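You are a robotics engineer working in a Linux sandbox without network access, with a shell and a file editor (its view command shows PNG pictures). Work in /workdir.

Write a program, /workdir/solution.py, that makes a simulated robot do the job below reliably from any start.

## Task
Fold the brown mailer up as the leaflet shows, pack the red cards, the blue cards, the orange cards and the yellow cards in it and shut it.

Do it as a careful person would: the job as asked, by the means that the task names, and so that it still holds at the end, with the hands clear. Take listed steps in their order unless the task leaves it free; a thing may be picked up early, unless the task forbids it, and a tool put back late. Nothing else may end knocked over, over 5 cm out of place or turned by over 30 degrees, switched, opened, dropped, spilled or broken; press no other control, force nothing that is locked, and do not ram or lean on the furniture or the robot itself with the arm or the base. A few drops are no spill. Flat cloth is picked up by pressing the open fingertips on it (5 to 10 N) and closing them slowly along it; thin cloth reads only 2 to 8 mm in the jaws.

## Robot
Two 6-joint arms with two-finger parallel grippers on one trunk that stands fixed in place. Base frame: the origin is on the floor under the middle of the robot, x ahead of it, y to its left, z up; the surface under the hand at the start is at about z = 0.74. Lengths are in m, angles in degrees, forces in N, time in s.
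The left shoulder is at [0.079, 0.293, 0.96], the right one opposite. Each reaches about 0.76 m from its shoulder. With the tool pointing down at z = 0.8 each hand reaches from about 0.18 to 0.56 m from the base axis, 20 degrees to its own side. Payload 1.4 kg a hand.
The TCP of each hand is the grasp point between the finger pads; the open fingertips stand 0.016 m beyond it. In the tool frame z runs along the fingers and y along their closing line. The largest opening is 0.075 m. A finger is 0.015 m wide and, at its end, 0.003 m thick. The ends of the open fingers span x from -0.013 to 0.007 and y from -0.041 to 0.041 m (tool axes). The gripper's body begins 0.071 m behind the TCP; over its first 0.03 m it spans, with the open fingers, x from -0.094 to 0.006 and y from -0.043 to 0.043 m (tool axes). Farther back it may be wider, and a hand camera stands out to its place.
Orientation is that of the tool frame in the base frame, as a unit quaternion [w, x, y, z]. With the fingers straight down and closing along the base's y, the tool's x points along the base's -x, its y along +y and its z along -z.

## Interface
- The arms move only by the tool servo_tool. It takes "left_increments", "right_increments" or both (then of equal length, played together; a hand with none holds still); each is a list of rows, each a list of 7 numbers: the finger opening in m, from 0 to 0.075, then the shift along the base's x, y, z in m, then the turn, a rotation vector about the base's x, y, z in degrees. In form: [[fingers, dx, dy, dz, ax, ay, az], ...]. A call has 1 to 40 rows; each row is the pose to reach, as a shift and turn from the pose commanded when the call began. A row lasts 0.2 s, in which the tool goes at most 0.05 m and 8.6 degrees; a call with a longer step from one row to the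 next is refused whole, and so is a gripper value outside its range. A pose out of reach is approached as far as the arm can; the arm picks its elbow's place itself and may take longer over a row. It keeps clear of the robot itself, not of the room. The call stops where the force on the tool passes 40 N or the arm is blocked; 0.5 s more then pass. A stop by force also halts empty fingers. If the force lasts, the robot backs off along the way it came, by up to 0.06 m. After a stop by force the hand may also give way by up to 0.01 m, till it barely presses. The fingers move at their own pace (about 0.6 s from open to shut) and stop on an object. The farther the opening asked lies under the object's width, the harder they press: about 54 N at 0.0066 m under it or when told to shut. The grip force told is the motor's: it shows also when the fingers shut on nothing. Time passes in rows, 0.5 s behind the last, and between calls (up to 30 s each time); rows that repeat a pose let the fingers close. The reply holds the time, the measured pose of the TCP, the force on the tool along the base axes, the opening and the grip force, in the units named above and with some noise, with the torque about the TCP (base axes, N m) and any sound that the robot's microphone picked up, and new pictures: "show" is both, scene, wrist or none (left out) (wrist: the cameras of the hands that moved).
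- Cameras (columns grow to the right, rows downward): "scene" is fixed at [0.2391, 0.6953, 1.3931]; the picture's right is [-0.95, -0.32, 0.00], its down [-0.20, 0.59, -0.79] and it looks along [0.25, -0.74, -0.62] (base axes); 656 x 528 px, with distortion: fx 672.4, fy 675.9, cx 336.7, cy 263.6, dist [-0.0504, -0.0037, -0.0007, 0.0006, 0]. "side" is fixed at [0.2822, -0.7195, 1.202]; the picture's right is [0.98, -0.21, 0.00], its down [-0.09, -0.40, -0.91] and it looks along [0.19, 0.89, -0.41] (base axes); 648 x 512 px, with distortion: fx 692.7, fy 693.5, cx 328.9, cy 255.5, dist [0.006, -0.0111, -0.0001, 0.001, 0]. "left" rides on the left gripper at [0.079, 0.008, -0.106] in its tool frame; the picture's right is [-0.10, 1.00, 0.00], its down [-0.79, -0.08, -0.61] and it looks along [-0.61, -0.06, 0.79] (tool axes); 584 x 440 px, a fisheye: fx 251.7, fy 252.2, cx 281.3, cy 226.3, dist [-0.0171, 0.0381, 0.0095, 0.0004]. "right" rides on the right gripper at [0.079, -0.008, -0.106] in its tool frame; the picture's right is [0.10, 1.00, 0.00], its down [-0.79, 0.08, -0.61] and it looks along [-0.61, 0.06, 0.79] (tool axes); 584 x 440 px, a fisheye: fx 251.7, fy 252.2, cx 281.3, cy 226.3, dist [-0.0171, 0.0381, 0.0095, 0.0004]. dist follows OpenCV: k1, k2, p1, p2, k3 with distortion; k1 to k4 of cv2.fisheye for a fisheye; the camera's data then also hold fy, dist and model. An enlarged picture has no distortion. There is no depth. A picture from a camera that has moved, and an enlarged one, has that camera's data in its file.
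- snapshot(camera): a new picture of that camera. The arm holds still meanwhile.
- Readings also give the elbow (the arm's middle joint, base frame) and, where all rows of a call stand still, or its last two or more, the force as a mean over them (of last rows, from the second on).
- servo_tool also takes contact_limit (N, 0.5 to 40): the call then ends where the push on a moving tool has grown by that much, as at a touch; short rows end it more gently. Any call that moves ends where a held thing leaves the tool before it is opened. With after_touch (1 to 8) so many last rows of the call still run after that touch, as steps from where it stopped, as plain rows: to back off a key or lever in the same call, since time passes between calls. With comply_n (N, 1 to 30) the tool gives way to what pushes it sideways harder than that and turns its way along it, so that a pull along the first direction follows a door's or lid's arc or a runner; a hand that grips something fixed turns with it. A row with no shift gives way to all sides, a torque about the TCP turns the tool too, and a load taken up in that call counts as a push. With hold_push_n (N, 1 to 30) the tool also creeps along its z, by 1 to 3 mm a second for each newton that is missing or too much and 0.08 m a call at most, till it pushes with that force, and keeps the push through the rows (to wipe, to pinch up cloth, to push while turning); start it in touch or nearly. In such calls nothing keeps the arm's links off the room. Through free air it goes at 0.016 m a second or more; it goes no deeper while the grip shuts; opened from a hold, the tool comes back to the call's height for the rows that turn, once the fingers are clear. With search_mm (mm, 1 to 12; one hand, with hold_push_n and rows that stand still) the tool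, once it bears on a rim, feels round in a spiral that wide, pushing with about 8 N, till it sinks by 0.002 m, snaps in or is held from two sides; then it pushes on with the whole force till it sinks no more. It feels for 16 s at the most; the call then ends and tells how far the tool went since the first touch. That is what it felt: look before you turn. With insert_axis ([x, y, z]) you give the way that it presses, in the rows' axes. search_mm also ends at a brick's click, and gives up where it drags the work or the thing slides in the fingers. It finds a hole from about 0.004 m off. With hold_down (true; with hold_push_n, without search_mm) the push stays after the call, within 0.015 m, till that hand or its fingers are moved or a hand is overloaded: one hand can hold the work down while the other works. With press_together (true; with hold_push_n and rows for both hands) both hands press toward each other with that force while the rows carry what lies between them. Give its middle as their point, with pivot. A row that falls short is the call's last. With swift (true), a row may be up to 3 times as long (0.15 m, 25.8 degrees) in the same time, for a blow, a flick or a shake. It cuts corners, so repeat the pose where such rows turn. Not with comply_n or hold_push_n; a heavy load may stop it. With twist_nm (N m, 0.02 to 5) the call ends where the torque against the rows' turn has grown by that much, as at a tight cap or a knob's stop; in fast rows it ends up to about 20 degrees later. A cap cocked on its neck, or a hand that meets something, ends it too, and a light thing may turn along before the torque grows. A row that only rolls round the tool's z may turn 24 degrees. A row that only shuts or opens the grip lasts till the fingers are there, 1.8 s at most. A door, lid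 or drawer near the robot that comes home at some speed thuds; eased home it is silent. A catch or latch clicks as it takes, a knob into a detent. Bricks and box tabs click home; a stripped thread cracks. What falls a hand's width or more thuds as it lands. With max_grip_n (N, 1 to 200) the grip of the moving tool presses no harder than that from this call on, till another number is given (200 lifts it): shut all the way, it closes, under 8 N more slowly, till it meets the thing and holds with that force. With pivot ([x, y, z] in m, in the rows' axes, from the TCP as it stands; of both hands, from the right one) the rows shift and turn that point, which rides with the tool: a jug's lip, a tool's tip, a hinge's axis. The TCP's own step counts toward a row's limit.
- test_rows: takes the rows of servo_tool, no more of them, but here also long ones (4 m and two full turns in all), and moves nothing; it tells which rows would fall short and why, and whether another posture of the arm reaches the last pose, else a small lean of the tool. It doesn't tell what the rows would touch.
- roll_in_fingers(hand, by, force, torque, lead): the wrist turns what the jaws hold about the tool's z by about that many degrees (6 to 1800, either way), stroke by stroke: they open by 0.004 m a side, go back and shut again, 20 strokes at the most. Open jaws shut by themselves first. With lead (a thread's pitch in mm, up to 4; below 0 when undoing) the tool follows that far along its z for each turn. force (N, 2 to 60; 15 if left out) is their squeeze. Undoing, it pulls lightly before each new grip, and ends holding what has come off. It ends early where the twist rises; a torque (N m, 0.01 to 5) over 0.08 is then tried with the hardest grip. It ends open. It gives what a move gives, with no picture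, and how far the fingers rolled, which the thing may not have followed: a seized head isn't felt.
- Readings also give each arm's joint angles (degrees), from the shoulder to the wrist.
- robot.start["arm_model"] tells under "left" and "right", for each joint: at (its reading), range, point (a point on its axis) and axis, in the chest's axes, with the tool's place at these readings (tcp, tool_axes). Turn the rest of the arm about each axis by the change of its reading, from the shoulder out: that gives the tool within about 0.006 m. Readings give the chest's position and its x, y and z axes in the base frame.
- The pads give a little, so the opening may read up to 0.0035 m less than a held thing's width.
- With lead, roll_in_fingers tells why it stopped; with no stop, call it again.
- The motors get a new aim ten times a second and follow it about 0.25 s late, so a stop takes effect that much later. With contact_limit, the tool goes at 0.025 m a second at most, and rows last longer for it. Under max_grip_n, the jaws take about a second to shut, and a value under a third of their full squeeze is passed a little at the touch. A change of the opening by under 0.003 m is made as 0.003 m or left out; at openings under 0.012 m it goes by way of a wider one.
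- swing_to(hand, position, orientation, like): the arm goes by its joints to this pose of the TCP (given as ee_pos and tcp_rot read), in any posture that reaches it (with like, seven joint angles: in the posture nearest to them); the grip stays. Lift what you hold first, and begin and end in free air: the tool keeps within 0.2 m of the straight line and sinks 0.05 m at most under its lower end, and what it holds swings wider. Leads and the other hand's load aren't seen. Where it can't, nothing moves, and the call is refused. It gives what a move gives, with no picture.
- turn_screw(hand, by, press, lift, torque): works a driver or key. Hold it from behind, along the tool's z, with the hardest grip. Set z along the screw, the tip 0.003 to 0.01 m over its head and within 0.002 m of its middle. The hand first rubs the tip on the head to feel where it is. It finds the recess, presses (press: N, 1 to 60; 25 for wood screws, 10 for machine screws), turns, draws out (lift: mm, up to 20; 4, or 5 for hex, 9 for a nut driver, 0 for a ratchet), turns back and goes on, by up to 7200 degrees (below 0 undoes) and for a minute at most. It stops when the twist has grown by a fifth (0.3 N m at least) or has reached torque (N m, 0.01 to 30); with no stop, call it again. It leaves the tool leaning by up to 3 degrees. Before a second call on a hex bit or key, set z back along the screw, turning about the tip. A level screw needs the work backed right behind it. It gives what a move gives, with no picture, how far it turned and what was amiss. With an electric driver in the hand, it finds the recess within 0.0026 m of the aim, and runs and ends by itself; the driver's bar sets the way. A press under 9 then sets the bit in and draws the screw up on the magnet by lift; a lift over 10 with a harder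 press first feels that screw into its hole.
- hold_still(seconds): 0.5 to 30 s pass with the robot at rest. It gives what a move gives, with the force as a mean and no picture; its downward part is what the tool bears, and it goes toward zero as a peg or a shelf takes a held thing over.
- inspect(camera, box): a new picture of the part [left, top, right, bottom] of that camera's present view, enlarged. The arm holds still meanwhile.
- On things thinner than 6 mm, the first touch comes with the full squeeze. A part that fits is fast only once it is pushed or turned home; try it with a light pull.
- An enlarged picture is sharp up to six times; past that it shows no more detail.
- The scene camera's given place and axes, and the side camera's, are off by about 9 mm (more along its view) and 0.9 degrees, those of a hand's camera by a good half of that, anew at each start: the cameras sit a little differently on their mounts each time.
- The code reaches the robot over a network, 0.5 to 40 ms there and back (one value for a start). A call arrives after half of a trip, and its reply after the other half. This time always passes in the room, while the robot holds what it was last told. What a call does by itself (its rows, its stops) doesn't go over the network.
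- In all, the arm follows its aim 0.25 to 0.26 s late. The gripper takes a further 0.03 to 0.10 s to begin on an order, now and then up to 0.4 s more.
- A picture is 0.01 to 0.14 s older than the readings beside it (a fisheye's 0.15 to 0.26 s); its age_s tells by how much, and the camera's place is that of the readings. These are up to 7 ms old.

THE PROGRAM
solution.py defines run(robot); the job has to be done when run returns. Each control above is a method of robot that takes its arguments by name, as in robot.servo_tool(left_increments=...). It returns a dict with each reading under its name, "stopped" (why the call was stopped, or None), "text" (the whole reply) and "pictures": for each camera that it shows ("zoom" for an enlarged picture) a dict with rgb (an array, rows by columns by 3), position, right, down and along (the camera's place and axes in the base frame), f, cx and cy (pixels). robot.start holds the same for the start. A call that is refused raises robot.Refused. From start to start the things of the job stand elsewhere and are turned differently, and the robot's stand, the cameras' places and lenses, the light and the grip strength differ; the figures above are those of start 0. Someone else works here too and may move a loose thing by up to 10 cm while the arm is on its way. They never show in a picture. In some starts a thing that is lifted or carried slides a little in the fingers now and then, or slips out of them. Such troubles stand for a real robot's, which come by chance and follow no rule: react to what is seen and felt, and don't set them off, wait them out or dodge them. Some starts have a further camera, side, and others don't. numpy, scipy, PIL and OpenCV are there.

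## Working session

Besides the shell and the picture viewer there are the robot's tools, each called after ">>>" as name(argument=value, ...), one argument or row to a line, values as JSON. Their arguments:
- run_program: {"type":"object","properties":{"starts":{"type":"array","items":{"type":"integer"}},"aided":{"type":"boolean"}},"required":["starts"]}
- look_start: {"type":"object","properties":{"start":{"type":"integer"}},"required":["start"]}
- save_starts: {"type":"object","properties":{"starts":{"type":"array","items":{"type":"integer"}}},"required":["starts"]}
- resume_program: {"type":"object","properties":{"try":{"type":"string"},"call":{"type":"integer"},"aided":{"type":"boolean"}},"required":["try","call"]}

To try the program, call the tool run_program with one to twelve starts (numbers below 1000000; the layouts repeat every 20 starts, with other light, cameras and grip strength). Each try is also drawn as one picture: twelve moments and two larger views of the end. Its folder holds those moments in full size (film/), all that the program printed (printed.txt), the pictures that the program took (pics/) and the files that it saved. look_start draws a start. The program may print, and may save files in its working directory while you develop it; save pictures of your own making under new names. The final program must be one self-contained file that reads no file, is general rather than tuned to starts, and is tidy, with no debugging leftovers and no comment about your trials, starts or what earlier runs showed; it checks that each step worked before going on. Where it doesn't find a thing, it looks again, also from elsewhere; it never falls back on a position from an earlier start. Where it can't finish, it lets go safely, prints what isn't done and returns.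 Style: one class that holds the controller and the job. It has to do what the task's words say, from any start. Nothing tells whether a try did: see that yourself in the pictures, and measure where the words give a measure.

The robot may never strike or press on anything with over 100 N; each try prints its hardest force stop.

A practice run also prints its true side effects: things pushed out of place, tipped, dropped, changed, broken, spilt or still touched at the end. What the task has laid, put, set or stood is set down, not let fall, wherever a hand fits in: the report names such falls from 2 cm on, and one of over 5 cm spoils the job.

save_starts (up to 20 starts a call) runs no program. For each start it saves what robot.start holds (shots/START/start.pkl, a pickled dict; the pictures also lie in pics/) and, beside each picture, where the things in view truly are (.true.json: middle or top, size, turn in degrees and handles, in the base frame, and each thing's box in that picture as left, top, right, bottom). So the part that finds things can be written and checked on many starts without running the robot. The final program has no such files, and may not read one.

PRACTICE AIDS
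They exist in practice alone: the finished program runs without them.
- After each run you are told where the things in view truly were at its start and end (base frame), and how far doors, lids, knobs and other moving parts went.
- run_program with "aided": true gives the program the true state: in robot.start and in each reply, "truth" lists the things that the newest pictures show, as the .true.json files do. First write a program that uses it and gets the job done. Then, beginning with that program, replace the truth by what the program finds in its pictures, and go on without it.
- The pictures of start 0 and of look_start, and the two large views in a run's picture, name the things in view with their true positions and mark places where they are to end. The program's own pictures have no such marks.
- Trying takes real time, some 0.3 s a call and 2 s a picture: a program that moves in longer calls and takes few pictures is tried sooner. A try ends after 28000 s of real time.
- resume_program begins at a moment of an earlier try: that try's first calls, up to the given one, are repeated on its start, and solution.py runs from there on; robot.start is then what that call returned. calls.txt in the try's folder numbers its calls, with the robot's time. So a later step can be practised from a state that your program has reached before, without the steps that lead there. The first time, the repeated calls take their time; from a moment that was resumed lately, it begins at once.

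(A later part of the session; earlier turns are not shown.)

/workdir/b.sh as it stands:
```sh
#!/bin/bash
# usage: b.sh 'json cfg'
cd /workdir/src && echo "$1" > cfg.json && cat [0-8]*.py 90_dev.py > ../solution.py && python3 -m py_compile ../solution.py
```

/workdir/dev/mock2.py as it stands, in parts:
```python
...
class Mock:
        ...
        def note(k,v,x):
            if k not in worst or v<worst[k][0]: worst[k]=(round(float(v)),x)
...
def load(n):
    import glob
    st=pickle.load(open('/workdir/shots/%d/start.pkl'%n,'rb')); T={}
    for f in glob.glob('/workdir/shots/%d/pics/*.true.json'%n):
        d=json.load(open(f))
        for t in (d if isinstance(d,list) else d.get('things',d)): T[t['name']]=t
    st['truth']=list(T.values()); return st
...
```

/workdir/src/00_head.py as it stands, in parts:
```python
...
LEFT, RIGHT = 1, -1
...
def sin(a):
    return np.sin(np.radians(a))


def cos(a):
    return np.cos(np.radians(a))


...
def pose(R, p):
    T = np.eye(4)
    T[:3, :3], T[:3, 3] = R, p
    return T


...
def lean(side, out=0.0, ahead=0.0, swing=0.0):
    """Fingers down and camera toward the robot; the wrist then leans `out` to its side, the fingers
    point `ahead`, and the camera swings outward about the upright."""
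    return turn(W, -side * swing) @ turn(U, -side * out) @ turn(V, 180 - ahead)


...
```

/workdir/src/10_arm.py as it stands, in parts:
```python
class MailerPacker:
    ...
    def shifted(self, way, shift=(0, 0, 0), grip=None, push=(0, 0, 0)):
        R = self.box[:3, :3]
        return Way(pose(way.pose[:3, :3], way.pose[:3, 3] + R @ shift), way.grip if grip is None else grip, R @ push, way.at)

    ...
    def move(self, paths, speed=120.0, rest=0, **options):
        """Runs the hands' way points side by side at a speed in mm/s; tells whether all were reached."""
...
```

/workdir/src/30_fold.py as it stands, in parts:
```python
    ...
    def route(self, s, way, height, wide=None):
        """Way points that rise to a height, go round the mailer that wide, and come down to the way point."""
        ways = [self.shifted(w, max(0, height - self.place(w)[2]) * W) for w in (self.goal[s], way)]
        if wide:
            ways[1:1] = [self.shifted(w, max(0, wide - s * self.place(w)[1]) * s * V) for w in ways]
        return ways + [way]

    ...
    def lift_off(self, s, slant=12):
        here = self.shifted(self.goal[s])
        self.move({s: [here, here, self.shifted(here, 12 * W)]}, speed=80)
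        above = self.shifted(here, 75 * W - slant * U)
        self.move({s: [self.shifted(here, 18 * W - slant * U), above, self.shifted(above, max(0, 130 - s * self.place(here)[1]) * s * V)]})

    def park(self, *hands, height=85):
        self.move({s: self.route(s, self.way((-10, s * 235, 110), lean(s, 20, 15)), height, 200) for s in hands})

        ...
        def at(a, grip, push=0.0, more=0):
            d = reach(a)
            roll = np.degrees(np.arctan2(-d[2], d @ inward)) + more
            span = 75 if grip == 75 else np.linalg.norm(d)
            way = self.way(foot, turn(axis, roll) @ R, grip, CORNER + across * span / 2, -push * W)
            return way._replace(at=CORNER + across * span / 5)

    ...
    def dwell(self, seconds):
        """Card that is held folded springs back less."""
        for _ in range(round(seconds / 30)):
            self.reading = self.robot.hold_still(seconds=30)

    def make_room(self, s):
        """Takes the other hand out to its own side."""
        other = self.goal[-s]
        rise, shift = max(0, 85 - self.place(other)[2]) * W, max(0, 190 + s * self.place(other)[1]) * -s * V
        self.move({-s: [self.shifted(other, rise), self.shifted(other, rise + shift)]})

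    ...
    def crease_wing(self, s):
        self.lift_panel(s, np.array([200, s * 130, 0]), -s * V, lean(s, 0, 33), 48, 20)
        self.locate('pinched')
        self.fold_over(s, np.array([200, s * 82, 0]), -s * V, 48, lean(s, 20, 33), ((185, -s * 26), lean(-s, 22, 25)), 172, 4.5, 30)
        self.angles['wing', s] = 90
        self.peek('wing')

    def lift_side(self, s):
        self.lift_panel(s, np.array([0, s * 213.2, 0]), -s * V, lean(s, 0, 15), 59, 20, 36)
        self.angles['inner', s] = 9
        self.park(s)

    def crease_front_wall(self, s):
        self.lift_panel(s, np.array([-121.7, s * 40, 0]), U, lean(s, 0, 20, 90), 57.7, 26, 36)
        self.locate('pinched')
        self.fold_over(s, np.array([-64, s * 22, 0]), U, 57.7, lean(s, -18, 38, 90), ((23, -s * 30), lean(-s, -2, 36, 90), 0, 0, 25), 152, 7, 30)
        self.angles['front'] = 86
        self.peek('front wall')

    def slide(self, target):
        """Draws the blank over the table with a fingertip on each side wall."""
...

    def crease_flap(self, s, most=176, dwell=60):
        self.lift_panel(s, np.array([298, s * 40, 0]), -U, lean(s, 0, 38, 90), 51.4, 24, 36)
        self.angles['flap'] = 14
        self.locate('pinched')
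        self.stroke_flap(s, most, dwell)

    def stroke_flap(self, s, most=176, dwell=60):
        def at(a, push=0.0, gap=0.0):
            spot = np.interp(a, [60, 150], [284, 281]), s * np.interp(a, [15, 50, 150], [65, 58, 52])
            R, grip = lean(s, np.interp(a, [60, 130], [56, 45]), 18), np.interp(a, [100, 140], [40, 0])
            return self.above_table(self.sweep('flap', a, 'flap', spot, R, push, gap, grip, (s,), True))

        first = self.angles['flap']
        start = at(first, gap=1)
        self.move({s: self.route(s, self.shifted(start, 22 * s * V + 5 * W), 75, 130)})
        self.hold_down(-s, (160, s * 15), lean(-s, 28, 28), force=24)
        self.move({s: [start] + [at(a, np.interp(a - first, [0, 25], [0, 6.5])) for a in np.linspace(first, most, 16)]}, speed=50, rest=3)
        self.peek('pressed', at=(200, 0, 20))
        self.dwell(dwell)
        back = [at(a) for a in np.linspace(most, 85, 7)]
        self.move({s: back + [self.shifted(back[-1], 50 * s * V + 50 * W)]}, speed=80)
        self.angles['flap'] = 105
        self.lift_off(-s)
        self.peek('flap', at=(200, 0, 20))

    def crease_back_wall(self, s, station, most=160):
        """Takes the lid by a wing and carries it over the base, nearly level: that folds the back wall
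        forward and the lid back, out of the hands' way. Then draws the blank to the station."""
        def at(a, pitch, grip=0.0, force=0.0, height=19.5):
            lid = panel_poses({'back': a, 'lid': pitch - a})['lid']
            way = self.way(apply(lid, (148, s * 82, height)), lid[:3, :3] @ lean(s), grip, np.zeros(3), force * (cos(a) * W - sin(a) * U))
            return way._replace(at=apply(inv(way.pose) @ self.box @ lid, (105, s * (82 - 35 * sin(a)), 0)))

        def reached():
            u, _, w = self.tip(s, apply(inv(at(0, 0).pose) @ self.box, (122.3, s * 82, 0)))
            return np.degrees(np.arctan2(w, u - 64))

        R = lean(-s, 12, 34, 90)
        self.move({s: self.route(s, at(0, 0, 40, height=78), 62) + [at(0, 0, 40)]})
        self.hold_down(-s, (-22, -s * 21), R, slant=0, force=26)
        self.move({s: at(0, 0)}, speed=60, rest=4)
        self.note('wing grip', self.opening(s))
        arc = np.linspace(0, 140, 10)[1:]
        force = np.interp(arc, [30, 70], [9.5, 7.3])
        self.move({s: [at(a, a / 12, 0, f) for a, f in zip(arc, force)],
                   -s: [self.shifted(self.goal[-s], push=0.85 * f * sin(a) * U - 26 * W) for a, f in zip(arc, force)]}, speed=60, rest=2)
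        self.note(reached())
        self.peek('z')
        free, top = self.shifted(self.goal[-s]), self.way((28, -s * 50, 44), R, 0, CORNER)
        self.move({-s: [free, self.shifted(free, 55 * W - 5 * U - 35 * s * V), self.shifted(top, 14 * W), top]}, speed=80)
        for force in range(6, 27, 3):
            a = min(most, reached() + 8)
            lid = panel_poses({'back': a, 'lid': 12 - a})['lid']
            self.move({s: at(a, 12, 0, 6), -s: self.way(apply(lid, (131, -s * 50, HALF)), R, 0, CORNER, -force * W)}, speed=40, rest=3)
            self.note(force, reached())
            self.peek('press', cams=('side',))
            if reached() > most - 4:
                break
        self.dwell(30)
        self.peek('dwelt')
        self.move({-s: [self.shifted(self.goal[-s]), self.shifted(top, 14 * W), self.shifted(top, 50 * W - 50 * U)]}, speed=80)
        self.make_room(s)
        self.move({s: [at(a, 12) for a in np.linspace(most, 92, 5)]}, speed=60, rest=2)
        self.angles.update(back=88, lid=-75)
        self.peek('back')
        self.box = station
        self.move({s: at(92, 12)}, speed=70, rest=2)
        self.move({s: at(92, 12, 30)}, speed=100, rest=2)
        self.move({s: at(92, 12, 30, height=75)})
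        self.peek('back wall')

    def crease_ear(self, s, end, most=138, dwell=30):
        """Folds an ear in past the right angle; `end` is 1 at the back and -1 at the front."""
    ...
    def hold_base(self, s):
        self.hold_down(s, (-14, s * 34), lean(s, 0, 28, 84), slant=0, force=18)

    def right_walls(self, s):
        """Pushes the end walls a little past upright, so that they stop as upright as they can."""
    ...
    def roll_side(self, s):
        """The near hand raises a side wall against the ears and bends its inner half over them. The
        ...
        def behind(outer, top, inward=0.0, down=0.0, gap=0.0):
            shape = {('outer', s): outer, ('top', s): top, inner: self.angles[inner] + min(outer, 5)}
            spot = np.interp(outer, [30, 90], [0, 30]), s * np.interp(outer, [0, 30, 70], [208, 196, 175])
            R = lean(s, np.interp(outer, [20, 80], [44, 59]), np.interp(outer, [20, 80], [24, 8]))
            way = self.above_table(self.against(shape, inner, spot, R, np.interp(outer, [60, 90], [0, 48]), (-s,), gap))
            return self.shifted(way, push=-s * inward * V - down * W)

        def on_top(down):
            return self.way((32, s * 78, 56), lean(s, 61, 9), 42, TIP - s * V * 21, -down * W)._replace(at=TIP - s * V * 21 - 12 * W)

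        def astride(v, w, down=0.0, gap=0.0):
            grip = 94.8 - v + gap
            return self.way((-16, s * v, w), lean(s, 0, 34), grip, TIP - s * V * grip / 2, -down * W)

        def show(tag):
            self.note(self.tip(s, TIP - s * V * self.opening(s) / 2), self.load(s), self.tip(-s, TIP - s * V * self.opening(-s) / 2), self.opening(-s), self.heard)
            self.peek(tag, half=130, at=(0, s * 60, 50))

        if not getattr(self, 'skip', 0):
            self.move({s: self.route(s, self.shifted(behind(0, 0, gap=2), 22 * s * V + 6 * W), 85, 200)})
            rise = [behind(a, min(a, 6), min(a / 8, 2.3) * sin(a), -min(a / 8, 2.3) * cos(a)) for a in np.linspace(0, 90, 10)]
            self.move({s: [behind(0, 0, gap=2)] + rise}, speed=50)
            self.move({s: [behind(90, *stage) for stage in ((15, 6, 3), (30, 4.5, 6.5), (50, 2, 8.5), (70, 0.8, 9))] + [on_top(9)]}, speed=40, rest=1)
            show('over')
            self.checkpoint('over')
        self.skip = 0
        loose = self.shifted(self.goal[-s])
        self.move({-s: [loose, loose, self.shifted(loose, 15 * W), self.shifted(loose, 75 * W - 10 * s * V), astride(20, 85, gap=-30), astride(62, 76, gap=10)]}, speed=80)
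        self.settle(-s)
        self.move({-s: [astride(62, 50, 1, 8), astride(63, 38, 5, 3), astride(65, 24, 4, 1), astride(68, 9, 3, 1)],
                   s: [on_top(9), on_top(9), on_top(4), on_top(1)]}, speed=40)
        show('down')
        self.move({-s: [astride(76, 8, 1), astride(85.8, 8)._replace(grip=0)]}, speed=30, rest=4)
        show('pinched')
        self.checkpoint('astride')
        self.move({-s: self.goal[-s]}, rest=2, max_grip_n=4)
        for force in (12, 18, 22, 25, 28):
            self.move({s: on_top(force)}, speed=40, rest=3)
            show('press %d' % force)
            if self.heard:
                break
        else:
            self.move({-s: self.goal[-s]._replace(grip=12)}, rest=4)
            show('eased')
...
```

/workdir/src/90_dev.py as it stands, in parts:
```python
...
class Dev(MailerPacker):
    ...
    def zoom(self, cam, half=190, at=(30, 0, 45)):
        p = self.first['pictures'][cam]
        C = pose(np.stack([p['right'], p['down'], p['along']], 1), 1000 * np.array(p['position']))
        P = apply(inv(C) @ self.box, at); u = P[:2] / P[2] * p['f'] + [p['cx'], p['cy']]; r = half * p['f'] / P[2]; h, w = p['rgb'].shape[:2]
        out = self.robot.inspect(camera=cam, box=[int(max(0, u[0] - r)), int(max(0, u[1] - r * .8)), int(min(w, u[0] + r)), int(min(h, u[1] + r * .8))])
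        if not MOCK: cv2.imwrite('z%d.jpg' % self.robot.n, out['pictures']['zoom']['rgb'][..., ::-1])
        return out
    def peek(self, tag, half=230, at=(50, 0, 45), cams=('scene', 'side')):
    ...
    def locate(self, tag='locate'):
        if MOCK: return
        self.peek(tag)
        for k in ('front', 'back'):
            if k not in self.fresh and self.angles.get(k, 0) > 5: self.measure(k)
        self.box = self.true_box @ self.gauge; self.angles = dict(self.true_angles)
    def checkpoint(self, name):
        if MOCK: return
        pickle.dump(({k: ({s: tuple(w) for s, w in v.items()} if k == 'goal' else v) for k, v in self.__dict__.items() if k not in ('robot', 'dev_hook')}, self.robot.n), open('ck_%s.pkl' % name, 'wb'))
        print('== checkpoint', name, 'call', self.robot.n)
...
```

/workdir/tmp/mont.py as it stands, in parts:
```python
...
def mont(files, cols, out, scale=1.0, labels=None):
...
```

View /workdir/tmp/m1.png

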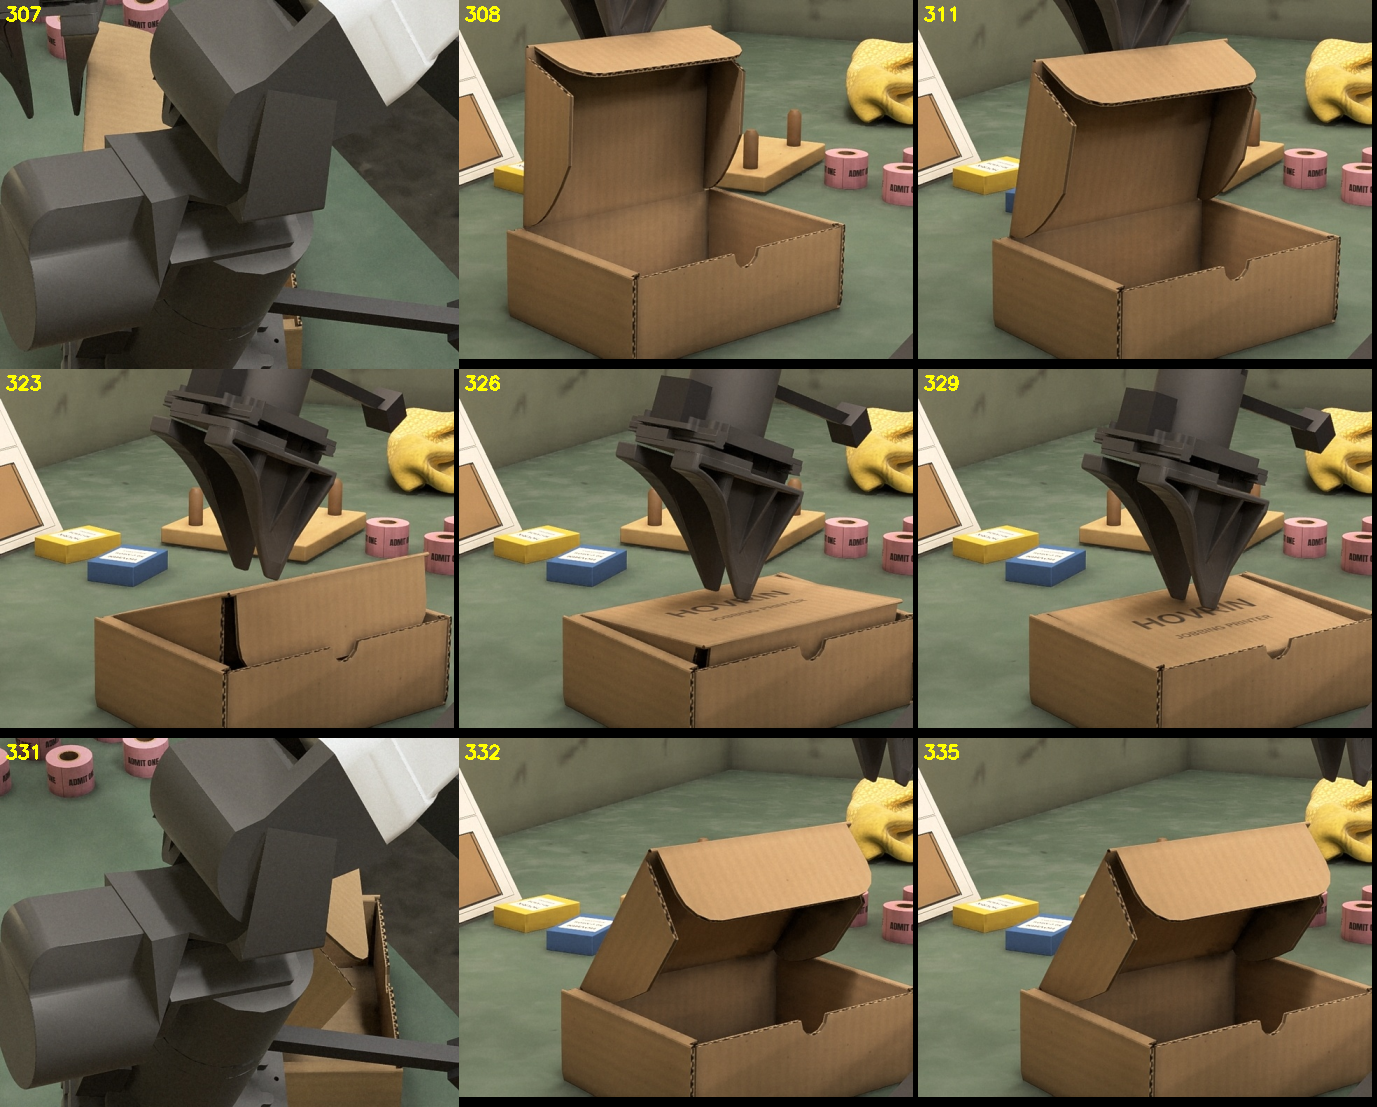

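```bash
cd /workdir && cat tmp/before.txt; echo; cat src/x1.txt; for r in 042 044 053 048; do echo "--- $r"; cut -c1-170 runs/${r}_start14/printed.txt | head -48; done
```

```text
j.box=pose(np.eye(3),[395,10,741.5]);j.angles.update({"flap":104,("wing",1):90,("wing",-1):104,"back":80,"lid":-72,"front":86,("back ear",1):-13,("back ear",-1):-13,("front ear",1):-10,("front ear",-1):-10,("inner",1):9,("inner",-1):9,("top",1):0,("top",-1):0});j.park(1,-1)
j.angles.update({(e,s):87 for e in ("back ear","front ear") for s in HAND})

self=j; s=LEFT
def on_top(down):
    return self.way((24, s * 76, 55), lean(s, 59, 8), 42, TIP - s * V * 21, -down * W)._replace(at=TIP - s * V * 21 - 12 * W)
def astride(v, w, down=0.0, gap=0.0):
    grip = 94.8 - v + gap
    return self.way((-18, s * v, w), lean(s, 0, 34), grip, TIP - s * V * grip / 2, -down * W)
def show(tag):
    self.note(self.tip(s, TIP - s * V * self.opening(s) / 2), self.load(s), self.opening(-s), self.reading['right_finger_force'], self.heard)
    self.peek(tag, half=130, at=(0, s * 60, 50),cams=('side',))
self.move({-s: astride(85.8, 20)._replace(grip=0)}, speed=100, rest=5, max_grip_n=40)
show('hard')
self.move({-s: self.goal[-s]}, speed=100, rest=3, max_grip_n=4)
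show('soft')
for force in (12,16,20,24,28):
    self.move({s: on_top(force)}, speed=40, rest=3)
    show('press %d' % force)
    if self.heard: break
if not self.heard:
    self.move({-s: self.goal[-s]._replace(grip=13)}, speed=100, rest=3, max_grip_n=40); show('open')
self.checkpoint('home')
self.move({-s: self.goal[-s]}, speed=100, max_grip_n=200)
self.release_side(s)
j.locate()
j.checkpoint('side2')
--- 042
#6 t12 locate:  off [18.7 -2.1  0. ] -0.6 tilt 0
== checkpoint A call 6
pinch 69.1 21.1 -5.2
pinch 71.3 58.5 19.5
#21 t46 pinched: flap 18 off [ 0.  -2.1  0. ] 0.6 tilt 0
#27 t65 pressed: flap 172 off [-0.1  0.6  0. ] -0.4 tilt 0
#34 t134 flap: flap 104 off [-0.1  0.7  0. ] -0.4 tilt 0
#36 t134 locate: flap 104 off [-0.1  0.7  0. ] -0.4 tilt 0
== checkpoint flap call 36
flap grip 2.6
#43 t152 swung: back 33 flap 100 lid 12 off [0.1 0.  0. ] -0.0 tilt 0
#48 t158 lid: back 11 flap 102 off [0.1 0.  0. ] -0.0 tilt 0
#50 t158 locate: back 11 flap 102 off [0.1 0.  0. ] -0.0 tilt 0
#54 t172 pressed: back 11 off [ 0.1 -0.   0. ] -0.1 tilt 0
#57 t177 back wall: back 11 wL 34 off [0. 0. 0.] -0.1 tilt 0
#61 t181 locate: back 11 wL 34 off [0.9 0.5 0. ] -0.1 tilt 0
== checkpoint lid call 61
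#67 t193 locate:  off [-2.3 -0.6  0. ] 0.1 tilt 0
    (back unseen) == checkpoint B call 69
--- 044
pinch 61.6 57.6 23.4
#45 t148 pinched: flap 104 wR 14 off [ 1.  -1.8  0. ] -0.0 tilt 0
#51 t160 pressed: flap 104 wR 172 off [-0.1  0.2  0. ] -0.0 tilt 0
#57 t198 wing: flap 104 wR 104 off [0.1 0.2 0. ] -0.0 tilt 0
#59 t198 locate: flap 104 wR 104 off [0.1 0.2 0. ] -0.0 tilt 0
pinch 62.3 58.3 23.2
#68 t214 pinched: flap 104 wL 15 wR 104 off [3.8 2.4 0. ] 0.5 tilt 0
#74 t225 pressed: flap 104 wL 172 wR 104 off [-0.   0.2  0. ] -0.0 tilt 0
#80 t263 wing: flap 104 wL 104 wR 104 off [0.  0.3 0. ] -0.0 tilt 0
#82 t263 locate: flap 104 wL 104 wR 104 off [0.  0.3 0. ] -0.0 tilt 0
== checkpoint wings call 82
wing grip 2.2
tool [158.8  86.7  76.8] [168.9  82.   64.1] [-8.8 -0.2  6. ]
#89 t277 z: back 28 flap 104 lid -12 wL 90 off [-2.9  0.7  0. ] 1.9 tilt 0
tool [128.3  91.4  95.9] [120.3  82.   82.9] [-13.   -1.6   0.4]
#92 t280 z: back 38 flap 104 lid -9 wL 91 off [-7.9  1.7  0. ] 4.4 tilt 0
tool [118.1  90.1  92.8] [77.4 82.  61.4] [-11.3  -3.4  -7.4]
#95 t283 z: back 27 flap 104 lid 15 wL 91 off [-8.   1.3  0. ] 4.5 tilt 0
#99 t344 dwelt: back 26 flap 104 lid 16 wL 91 off [-9.   1.3  0. ] 4.7 tilt 0
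#102 t346 back: back 34 flap 104 lid -1 wL 91 off [-8.9  1.1  0. ] 4.6 tilt 0
#108 t353 back wall: back 11 flap 104 lid 4 wL 91 off [-8.4  2.   0. ] 4.7 tilt 0
#110 t353 locate: back 11 flap 104 lid 4 wL 91 off [-8.4  2.   0. ] 4.7 tilt 0
== checkpoint back call 110
--- 053
wing grip 2.2
140.4
#89 t279 z: back 137 beL -5 beR -5 front 1 lid -125 wL 90 off [-1.   0.7  0. ] 0.7 tilt 0
6 149.2
#92 t284 press: back 145 beL -18 beR -18 flap 104 lid -133 wL 90 wR 128 off [-7.1  2.1  0. ] 0.8 tilt 0
9 152.2
#94 t286 press: back 148 beL -27 beR -27 flap 104 lid -138 wL 90 wR 128 off [-7.1  2.1  0. ] 0.8 tilt 0
12 154.5
#96 t287 press: back 151 beL -37 beR -37 flap 104 lid -140 wL 89 wR 128 off [-7.1  2.1  0. ] 0.8 tilt 0
15 154.7
#98 t289 press: back 151 beL -40 beR -40 flap 104 lid -140 wL 90 wR 128 off [-7.1  2.1  0. ] 0.8 tilt 0
18 154.8
#100 t290 press: back 151 beL -41 beR -41 flap 104 lid -140 wL 90 wR 128 off [-7.   2.2  0. ] 0.7 tilt 0
21 154.9
#102 t291 press: back 151 beL -41 beR -41 flap 104 lid -140 wL 90 wR 129 off [-7.   1.7  0. ] 0.7 tilt 0
24 154.9
#104 t293 press: back 151 beL -42 beR -42 flap 104 lid -140 wL 90 wR 129 off [-7.   1.7  0. ] 0.7 tilt 0
#107 t323 dwelt: back 152 beL -44 beR -44 flap 104 lid -140 wL 90 wR 130 off [-7.   1.7  0. ] 0.7 tilt 0
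#112 t331 back: back 88 beL -24 flap 104 lid -76 wL 90 off [-7.   1.2  0. ] 0.5 tilt 0
#117 t336 back wall: back 81 beL -24 flap 104 lid -75 wL 89 off [-14.1  -2.3   0. ] 0.4 tilt 0
#119 t336 locate: back 81 beL -24 flap 104 lid -75 wL 89 off [-14.1  -2.3   0. ] 0.4 tilt 0
== checkpoint back call 119
pinch 62.5 54.3 28.0
#128 t353 pinched: back 81 front 14 off [-0.2  0.   0. ] -0.0 tilt 0
#134 t367 pressed: back 81 beL -24 beR -24 feL -25 feR -25 front 146 lid -76 off [ 0.8 -0.4  0. ] -0.1 tilt 0
#140 t405 front wall: back 81 beR -24 feL -13 feR -13 front 88 wR 104 off [ 1.2 -0.1  0. ] 0.0 tilt 0
#142 t405 locate: back 81 beR -24 feL -13 feR -13 front 88 wR 104 off [ 1.2 -0.1  0. ] 0.0 tilt 0
== checkpoint front call 142
pinch 66.0 56.8 31.9
pinch 62.9 56.3 32.4
#160 t442 locate: beR -24 feL -13 feR -13 iL 12 iR 13 off [-0.2 -1.4  0. ] 0.1 tilt 0
    (front unseen)     (back unseen) == checkpoint inner call 164
--- 048
#158 t505 pressed: back 77 beR -13 feL 148 feR -10 front 82 iL 8 off [-0.1  0.   0. ] -0.0 tilt 0
#162 t538 ear: back 77 beR -13 feL 88 feR -10 front 82 iL 8 off [-0.1  0.   0. ] -0.0 tilt 0
#166 t550 pressed: back 70 beL 142 feL 88 feR -10 front 82 wL 89 off [-0.1  0.   0. ] -0.0 tilt 0
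#170 t583 ear: back 70 beL 84 feL 88 feR -10 front 82 iL 8 off [0.3 0.  0. ] -0.0 tilt 0
#175 t590 locate: beR -13 feL 88 feR -10 front 82 iL 8 iR 10 off [0.6 0.4 0. ] -0.2 tilt 0
    (back unseen) #183 t605 pressed: back 70 beL 84 feL 88 feR 150 front 82 iR 10 off [ 0. -0.  0.] -0.0 tilt 0
#187 t638 ear: back 70 beL 84 feL 88 feR 90 front 80 iR 10 off [ 0. -0.  0.] -0.0 tilt 0
#191 t650 pressed: back 68 beL 84 beR 143 feL 88 feR 90 front 80 off [ 0. -0.  0.] -0.0 tilt 0
#195 t683 ear: back 68 beL 84 beR 86 feL 88 feR 90 front 80 iR 10 off [-0.  -0.1  0. ] -0.0 tilt 0
#197 t683 locate: back 68 beL 84 beR 86 feL 88 feR 90 front 80 iR 10 off [-0.  -0.1  0. ] -0.0 tilt 0
== checkpoint ears call 197
#205 t703 locate: back 79 beL 84 beR 86 feL 88 feR 90 front 87 iL 8 off [-1.   0.3  0. ] -0.5 tilt 0
== checkpoint right call 205
NOTE 207 ['stopped in row 5 (right hand): the force on the tool passed its limit at 44 N (the readings are from after the stop); the commanded pose is now the measured on
#209 t712 raised: back 79 beL 84 feL 88 feR 90 front 87 iR 10 tR 1 off [0.2 2.1 0. ] -0.6 tilt 0
#212 t717 over: back 74 beL 84 beR 85 feL 88 feR 89 front 87 iR 16 lid -77 oR 38 tR 4 off [ 7.7 93.2  0. ] -13.7 tilt 0
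NOTE 213 ['stopped in row 5 (right hand): the force on the tool passed its limit at 40 N (the readings are from after the stop); the commanded pose is now the measured on
#215 t719 down: back 74 beR 85 feL 88 feR 89 front 87 iR 14 lid -77 oR 30 tR 2 wR 103 off [ 12. 107.   0.] -15.8 tilt 0
pinched 0.0 []
#218 t721 home: back 74 beR 85 feL 88 feR 89 front 87 iR 12 lid -77 oR 25 tR 1 wR 103 off [ 12.1 107.1   0. ] -15.7 tilt 0
#223 t727 side: back 73 beR 85 feL 88 feR 89 front 87 iR 12 oR 25 tR 1 wR 103 off [ 11.8 109.    0. ] -16.3 tilt 0
```

```bash
cd /workdir && cat tmp/lf.py | head -30; ls runs | head -20; ls runs/001*/ runs/001*/pics runs/002*/ runs/002*/pics | head -80; ls pics | head
```

```text
exec(open('/workdir/dev/base.py').read()); exec(open('/workdir/dev/model.py').read())
import sys
tiles=[]
for s in range(20):
    st=pickle.load(open('/workdir/shots/%d/start.pkl'%s,'rb')); p=st['pictures']['scene']; C=cam_pose(p)
    X,Y=np.meshgrid(0.9-np.arange(250)*0.002,0.32-np.arange(320)*0.002,indexing='ij')
    im=sample(p['rgb'],project(p,app(inv(C),np.stack([X,Y,0*X+0.741],-1))))[...,::-1].copy()
    for x in (0.55,0.6,0.65,0.7,0.75): cv2.line(im,(0,int((0.9-x)/0.002)),(320,int((0.9-x)/0.002)),(0,0,255) if x==0.6 else (255,255,0),1)
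    cv2.line(im,(160,0),(160,250),(255,255,0),1)
    cv2.putText(im,str(s),(5,20),0,0.7,(0,0,255),2); tiles.append(im)
cv2.imwrite('/workdir/tmp/m1.png',np.vstack([np.hstack(tiles[i:i+5]) for i in range(0,20,5)]))
002_start0
003_start0
004_start14
004_start2
004_start5
005_start14
006_start14
007_start14
008_start14
009_start14
010_start14
011_start14
012_start14
013_start14
014_start14
015_start0
016_start14
017_start14
018_start14
019_start14
runs/002_start0/:
calls.txt
film
film.png
pics
printed.txt
solution.py

runs/002_start0/pics:
000_left.json
000_left.png
000_right.json
000_right.png
000_scene.json
000_scene.png
000_side.json
000_side.png
001_scene.json
001_scene.png
002_zoom.json
002_zoom.png
003_zoom.json
003_zoom.png
004_zoom.json
004_zoom.png
005_zoom.json
005_zoom.png
006_zoom.json
006_zoom.png
007_zoom.json
007_zoom.png
008_zoom.json
008_zoom.png
009_zoom.json
009_zoom.png
010_zoom.json
010_zoom.pngls: cannot access 'runs/001*/': No such file or directory
ls: cannot access 'runs/001*/pics': No such file or directory
```

```bash
cd /workdir && python3 -c "
import sys,glob; sys.path.insert(0,'tmp'); from mont import mont
F=sorted(glob.glob('runs/002_start0/pics/*zoom.png'))[:6]; mont(F,3,'tmp/m1.png',0.7,list(range(6)))"
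```

```text
(no output)
```

View /workdir/tmp/m1.png

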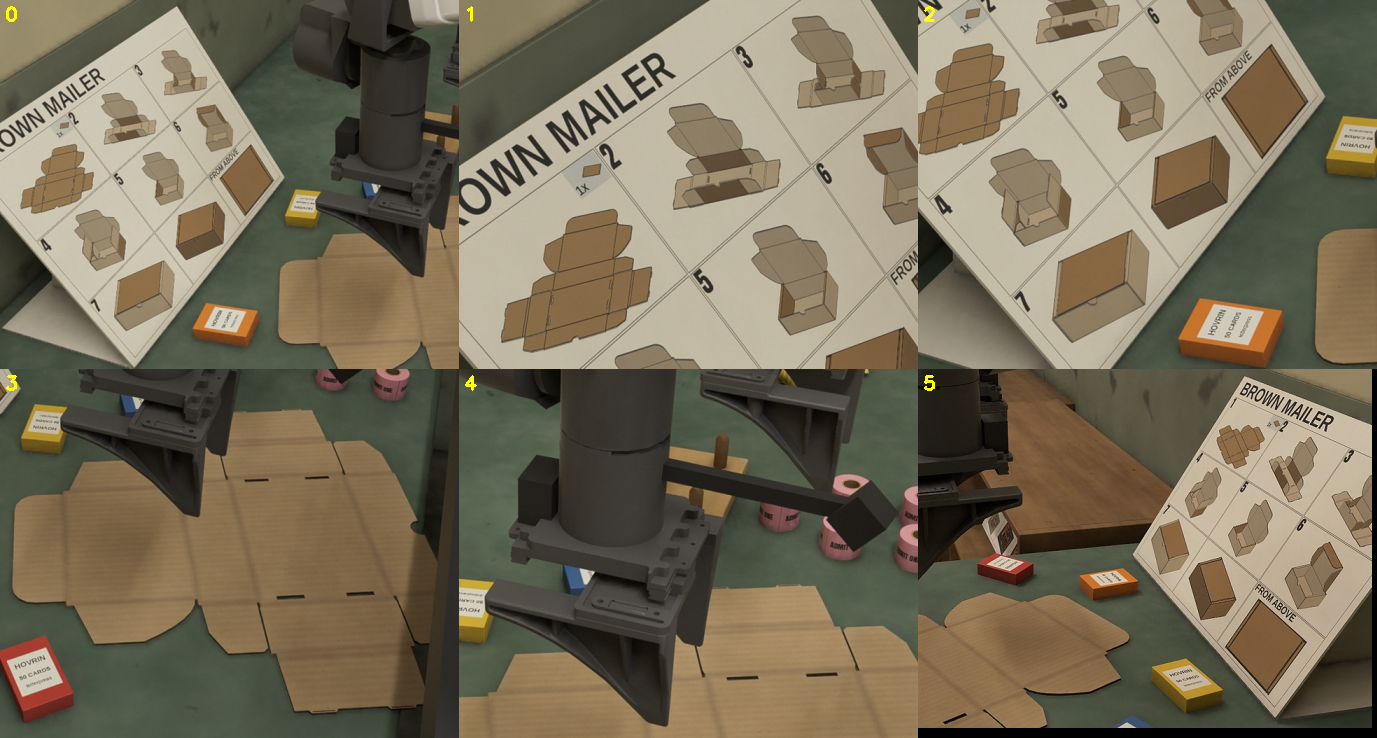

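```bash
cd /workdir && cat > tmp/c11.py <<'E'
import sys; sys.argv=['x']; sys.path.insert(0,'/workdir/dev')
from mock2 import *
for n in range(20):
    T={t['name']:t for t in load(n)['truth']}; m=T.get('brown mailer')
    print('%2d'%n,'M',np.round(1000*np.array(m['centre'][:2])).astype(int),'%4.0f'%(m['yaw']+90),' | '.join('%s %4d %4d %4.0f'%(c[0],*(1000*np.array(T[c+' cards']['centre'][:2])),T[c+' cards']['yaw']) if c+' cards' in T else c[0]+'   -            ' for c in ('red','orange','blue','yellow')), 'side' if 'side' in load(n)['pictures'] else '')
E
python3 tmp/c11.py; python3 tmp/lf.py
```

```text
 0 M [287 -14]   23 r  475  251 -137 | o  603  170  -82 | b  504 -171  118 | y  604  -85   10 side
 1 M [238  -1]  -17 r  454  152   26 | o  562  211  115 | b  455 -247   -8 | y  541 -224   65 side
 2 M [369 -36]  -13 r  499  140    0 | o  571  119 -159 | b  459 -262   19 | y  593 -269  106 side
 3 M [303 -45]   -8 r  448  149   -9 | o  575  106 -124 | b  426 -285  -38 | y  560 -302   21 side
 4 M [323 -71]   15 r  392  205  151 | o  581  177  144 | b  552 -226 -160 | y  477 -230    0 side
 5 M [296   5]    2 r  421  218    1 | o  586  201   42 | b  458 -214 -128 | y  581 -212  127 side
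 6 M [275  29]   -3 r  435  255   -2 | o  548  232  -80 | b  390 -210  102 | y  532 -204   90 side
 7 M [251  -1]   -6 r  397  191  131 | o  536  184 -150 | b  539 -239   11 | y  403 -216  -94 side
 8 M [303  28]   -4 r  372  279   81 | o  527  233   88 | b  430 -209   -3 | y  503 -177  -23 side
 9 M [263 -31]   14 r  623  177  -34 | o  440  196  -88 | b  399 -230    0 | y  471 -219 -176 side
10 M [265  74]    2 r  388  308  -22 | o  500  298   39 | b  381 -149  -12 | y  553  -80 -168 side
11 M [397  70]   12 r  483  324  120 | o  629  314  -76 | b  544 -142  -18 | y  688  -86   73 side
12 M [414  23]   10 r  701  286 -153 | o  571  296   47 | b  578 -150 -139 | y  674 -137   44 side
13 M [257  38]    2 r  448  262   26 | o  552  206  173 | b  540 -140  -15 | y  422 -175   21 side
14 M [387 -12]   -1 r  493  213    0 | o  585  191   10 | b  595 -200    2 | y  673 -243  -17 side
15 M [242 133]   -2 r  399  290    0 | o  512  303  155 | b  432 -103   28 | y  576 -145   -7 side
16 M [299 -17]   16 r  415  184  104 | o  685  132  140 | b  430 -307 -112 | y  593 -160  129 side
17 M [419  44]   25 r  534  314  -97 | o  699  310   88 | b  600 -123 -173 | y  720 -112  175 side
18 M [ 359 -143]   -1 r  512   86   16 | o  655    3   72 | b  488 -334  -45 | y  632 -323  176 side
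19 M [326  60]  -23 r  569  189 -108 | o  704  225  -75 | b  342 -214  -77 | y  568 -185 -153 side
```

View /workdir/tmp/m1.png

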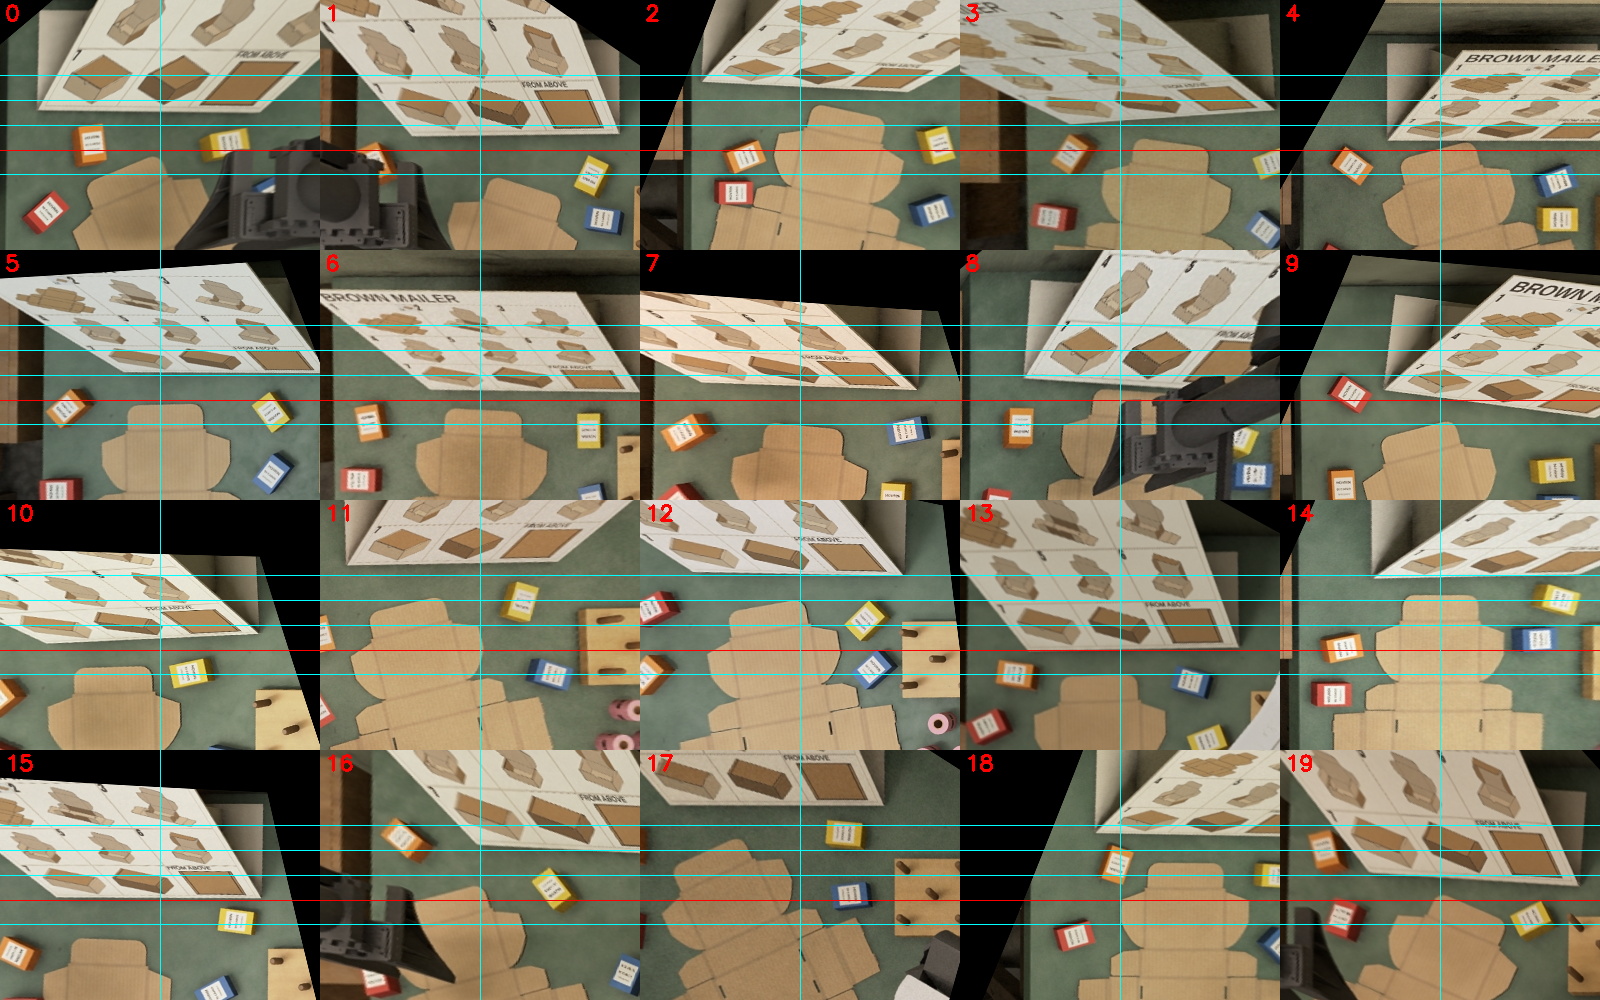

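```bash
cd /workdir && python3 - <<'E'
p='src/30_fold.py'; t=open(p).read()
a=t.index("        def reached():"); b=t.index("        R = lean(-s, 12, 34, 90)")
t=t[:a]+t[b:]
a=t.index("        self.note(reached())"); b=t.index("        self.angles.update(back=88, lid=-75)")
t=t[:a]+'''        self.peek('z')
        self.dwell(30)
        self.move({s: [at(a, 12) for a in np.linspace(most, 92, 5)], -s: self.shifted(self.goal[-s], push=-18 * W)}, speed=60, rest=2)
        self.lift_off(-s, slant=0)
        self.make_room(s)
'''+t[b:]
t=t.replace("def crease_back_wall(self, s, station, most=160):","def crease_back_wall(self, s, station, most=144):").replace("arc = np.linspace(0, 140, 10)[1:]","arc = np.linspace(0, most, 10)[1:]")
t=t.replace("def crease_flap(self, s, most=176, dwell=60):","def crease_flap(self, s, most=110, dwell=30):").replace("self.angles['flap'] = 105","self.angles['flap'] = 62").replace("np.linspace(most, 85, 7)]","np.linspace(most, 45, 7)]")
t=t.replace("lean(-s, 22, 25)), 172, 4.5, 30)","lean(-s, 22, 25)), 160, 4.5, 30)")
t=t.replace('''        if not getattr(self, 'skip', 0):
            self.move({s: self.route(s, self.shifted(behind(0, 0, gap=2), 22 * s * V + 6 * W), 85, 200)})
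            rise = [behind(a, min(a, 6), min(a / 8, 2.3) * sin(a), -min(a / 8, 2.3) * cos(a)) for a in np.linspace(0, 90, 10)]
            self.move({s: [behind(0, 0, gap=2)] + rise}, speed=50)
            self.move({s: [behind(90, *stage) for stage in ((15, 6, 3), (30, 4.5, 6.5), (50, 2, 8.5), (70, 0.8, 9))] + [on_top(9)]}, speed=40, rest=1)
            show('over')
            self.checkpoint('over')
        self.skip = 0
''','''        self.move({s: self.route(s, self.shifted(behind(0, 0, gap=2), 22 * s * V + 6 * W), 85, 200)})
        rise = [behind(a, min(a, 6), min(a / 8, 2.3) * sin(a), -min(a / 8, 2.3) * cos(a)) for a in np.linspace(0, 90, 10)]
        self.move({s: [behind(0, 0, gap=2)] + rise}, speed=50)
        self.move({s: [behind(90, *stage) for stage in ((15, 6, 3), (30, 4.5, 6.5), (50, 2, 8.5), (70, 0.8, 9))] + [on_top(9)]}, speed=40, rest=1)
        show('over')
''')
t=t.replace("        self.checkpoint('astride')\n","").replace("        self.checkpoint('home')\n","")
t+='''
    # ---- The job ----

    def crease_lid(self, y):
        self.slide(pose(np.eye(3), [275, y, 741.5]))
        self.locate()
        self.crease_flap(LEFT)
        for s in (RIGHT, LEFT):
            self.locate()
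            self.crease_wing(s)
        self.locate()

    def crease_walls(self, y):
        self.crease_back_wall(LEFT, pose(np.eye(3), [395, y, 741.5]))
        self.locate()
        self.crease_front_wall(RIGHT)
        for s in (RIGHT, LEFT):
            self.locate()
            self.lift_side(s)

    def crease_ears(self):
        for s in (LEFT, RIGHT):
            self.locate()
            self.hold_base(-s)
            self.crease_ear(s, -1)
            self.crease_ear(s, 1)
            self.lift_off(-s, slant=0)
            self.park(LEFT, RIGHT)

    def build_side(self, s, first):
        self.locate()
        self.hold_base(-s)
        if first:
            self.right_walls(s)
        self.roll_side(s)
'''
open(p,'w').write(t)
E
./b.sh '{"cal":14,"steps":["j.crease_lid(10)","@wings","j.crease_walls(10)","@inner","j.crease_ears()","@ears","j.build_side(RIGHT,1)","@side1","j.build_side(LEFT,0)","j.locate()","@side2"]}' && python3 dev/mock2.py 14
```

```text
dry run done: 169 calls 418 s!! 14 call 61 ['crease_walls:687', 'crease_back_wall:525'] {'card left': (1, ('0/3', ('lid', (-9, -15, 16))))}
!! 14 call 65 ['crease_walls:689', 'crease_front_wall:441', 'lift_panel:425', '<genexpr>:425', 'pinch_up:375'] {'body right': (25, ('6/8', 9))}
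!! 14 call 75 ['crease_walls:689', 'crease_front_wall:443', 'fold_over:409'] {'arms': (20, ('0/11', (7, 8, 'held')))}
!! 14 call 137 ['build_side:708', 'roll_side:597'] {'card left': (-1, ('2/3', (('front ear', -1), (-6, -6, -2))))}
!! 14 call 143 ['build_side:708', 'roll_side:604'] {'card left': (-1, ('4/5', (('front ear', -1), (-19, -6, -23))))}
!! 14 call 144 ['build_side:708', 'roll_side:606', 'release_side:610'] {'arms': (21, ('5/11', (7, 9)))}
!! 14 call 159 ['build_side:708', 'roll_side:597'] {'card right': (-1, ('2/3', (('front ear', 1), (-6, 6, -2))))}
!! 14 call 165 ['build_side:708', 'roll_side:604'] {'card right': (-1, ('4/5', (('front ear', 1), (-19, 6, -23))))}
!! 14 call 166 ['build_side:708', 'roll_side:606', 'release_side:610'] {'arms': (21, ('5/11', (10, 6)))}
```

>>> run_program(
  starts=[14],
  aided=true,
)

```text
start 14: the program crashed; ended at 59 s after 28 calls; force stops 0; side effects: none; picture: runs/068_start14/film.png
truly, at the start (base frame, m): brown mailer middle [0.387, -0.012, 0.741], turned -91.0 degrees; red cards middle [0.493, 0.213, 0.749], turned 0.0 degrees; brown mailer inside top [0.391, -0.012, 0.743], turned -91.0 degrees; blue cards middle [0.595, -0.2, 0.749], turned 2.0 degrees; orange cards middle [0.585, 0.191, 0.749], turned 10.0 degrees; yellow cards middle [0.673, -0.243, 0.749], turned -17.0 degrees; pink ticket roll middle [0.288, -0.433, 0.755], turned -65.0 degrees; pink ticket roll middle [0.36, -0.432, 0.755], turned -15.0 degrees; pink ticket roll middle [0.422, -0.388, 0.755], turned 10.0 degrees; pink ticket roll middle [0.284, -0.36, 0.755], turned -90.0 degrees; pink ticket roll middle [0.356, -0.358, 0.755], turned -40.0 degrees; peg stand middle [0.547, -0.39, 0.767], turned -90.0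 degrees; brown mailer right inner wall middle [0.384, -0.198, 0.741], turned to 0.0 degrees (shut 90.0, open 0.0); brown mailer left inner wall middle [0.391, 0.175, 0.741], turned to 0.0 degrees (shut 90.0, open 0.0); brown mailer right wall top middle [0.385, -0.167, 0.741], turned to 0.0 degrees (shut 90.0, open 0.0); brown mailer left wall top middle [0.39, 0.143, 0.741], turned to 0.0 degrees (shut 90.0, open 0.0)
truly, at the end (base frame, m): brown mailer middle [0.311, 0.008, 0.742], turned -92.0 degrees; red cards middle [0.493, 0.213, 0.749], turned 0.0 degrees; brown mailer inside top [0.315, 0.008, 0.743], turned -92.0 degrees; blue cards middle [0.595, -0.2, 0.749], turned 2.0 degrees; orange cards middle [0.585, 0.191, 0.749], turned 10.0 degrees; yellow cards middle [0.673, -0.243, 0.749], turned -17.0 degrees; brown mailer tuck flap middle [0.583, -0.001, 0.742], turned to 1.1 degrees (shut 90.0, open 0.0); brown mailer left lid wing middle [0.501, 0.105, 0.742], turned to 0.1 degrees (shut 90.0, open 0.0); brown mailer lid middle [0.496, 0.002, 0.742], turned to -0.1 degrees (shut 90.0, open 0.0); brown mailer right inner wall middle [0.305, -0.179, 0.742], turned to -0.0 degrees (shut 90.0, open 0.0); brown mailer right wall top middle [0.306, -0.147, 0.742], turned to 0.2 degrees (shut 90.0, open 0.0); brown mailer right outer wall middle [0.307, -0.114, 0.742], turned to -0.0 degrees (shut 90.0, open 0.0); brown mailer right front ear middle [0.216, -0.107, 0.741], turned to 0.0 degrees (shut 90.0, open 0.0); brown mailer right back ear middle [0.399, -0.113, 0.742], turned to 0.0 degrees (shut 90.0, open 0.0); brown mailer back wall middle [0.404, 0.005, 0.742], turned to -0.0 degrees (shut 90.0, open 0.0); brown mailer left back ear middle [0.407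, 0.123, 0.742], turned to 0.0 degrees (shut 90.0, open 0.0)
truly, parts that move: brown mailer right inner wall turns from 90 (shut) to 0 (open) degrees: 0 at the start, 0 to 0 on the way, -0 at the end; brown mailer left inner wall turns from 90 (shut) to 0 (open) degrees: 0 at the start, 0 to 0 on the way, -0 at the end; brown mailer right wall top turns from 90 (shut) to 0 (open) degrees: 0 at the start, 0 to 0.2 on the way, 0.2 at the end; brown mailer left wall top turns from 90 (shut) to 0 (open) degrees: 0 at the start, 0 to 0.2 on the way, 0.2 at the end; brown mailer right outer wall turns from 90 (shut) to 0 (open) degrees: 0 at the start, 0 to 0 on the way, -0 at the end; brown mailer left outer wall turns from 90 (shut) to 0 (open) degrees: 0 at the start, 0 to 0 on the way, -0 at the end; brown mailer right back ear turns from 90 (shut) to 0 (open) degrees: 0 at the start, 0 to 0 on the way, 0 at the end; brown mailer left back ear turns from 90 (shut) to 0 (open) degrees: 0 at the start, 0 to 0 on the way, 0 at the end
#6 t12 locate:  off [17.9 -1.9  0. ] -0.5 tilt 0
pinch 69.3 36.3 1.7
pinch 49.1 49.1 -8.2
pinch 51.3 51.3 -8.2
pinch 50.4 50.4 -8.5
Traceback (most recent call last):
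  File "solution.py", line 804, in run
    else: exec(step, env)
          ~~~~^^^^^^^^^^^
  File "<string>", line 1, in <module>
  File "solution.py", line 680, in crease_lid
    self.crease_flap(LEFT)
    ~~~~~~~~~~~~~~~~^^^^^^
  File "solution.py", line 475, in crease_flap
    self.lift_panel(s, np.array([298, s * 40, 0]), -U, lean(s, 0, 38, 90), 51.4, 24, 36)
    ~~~~~~~~~~~~~~~^^^^^^^^^^^^^^^^^^^^^^^^^^^^^^^^^^^^^^^^^^^^^^^^^^^^^^^^^^^^^^^^^^^^^
  File "solution.py", line 426, in lift_panel
    raise Setback('a panel could not be lifted off the table')
<run_path>.Setback: a panel could not be lifted off the table
```

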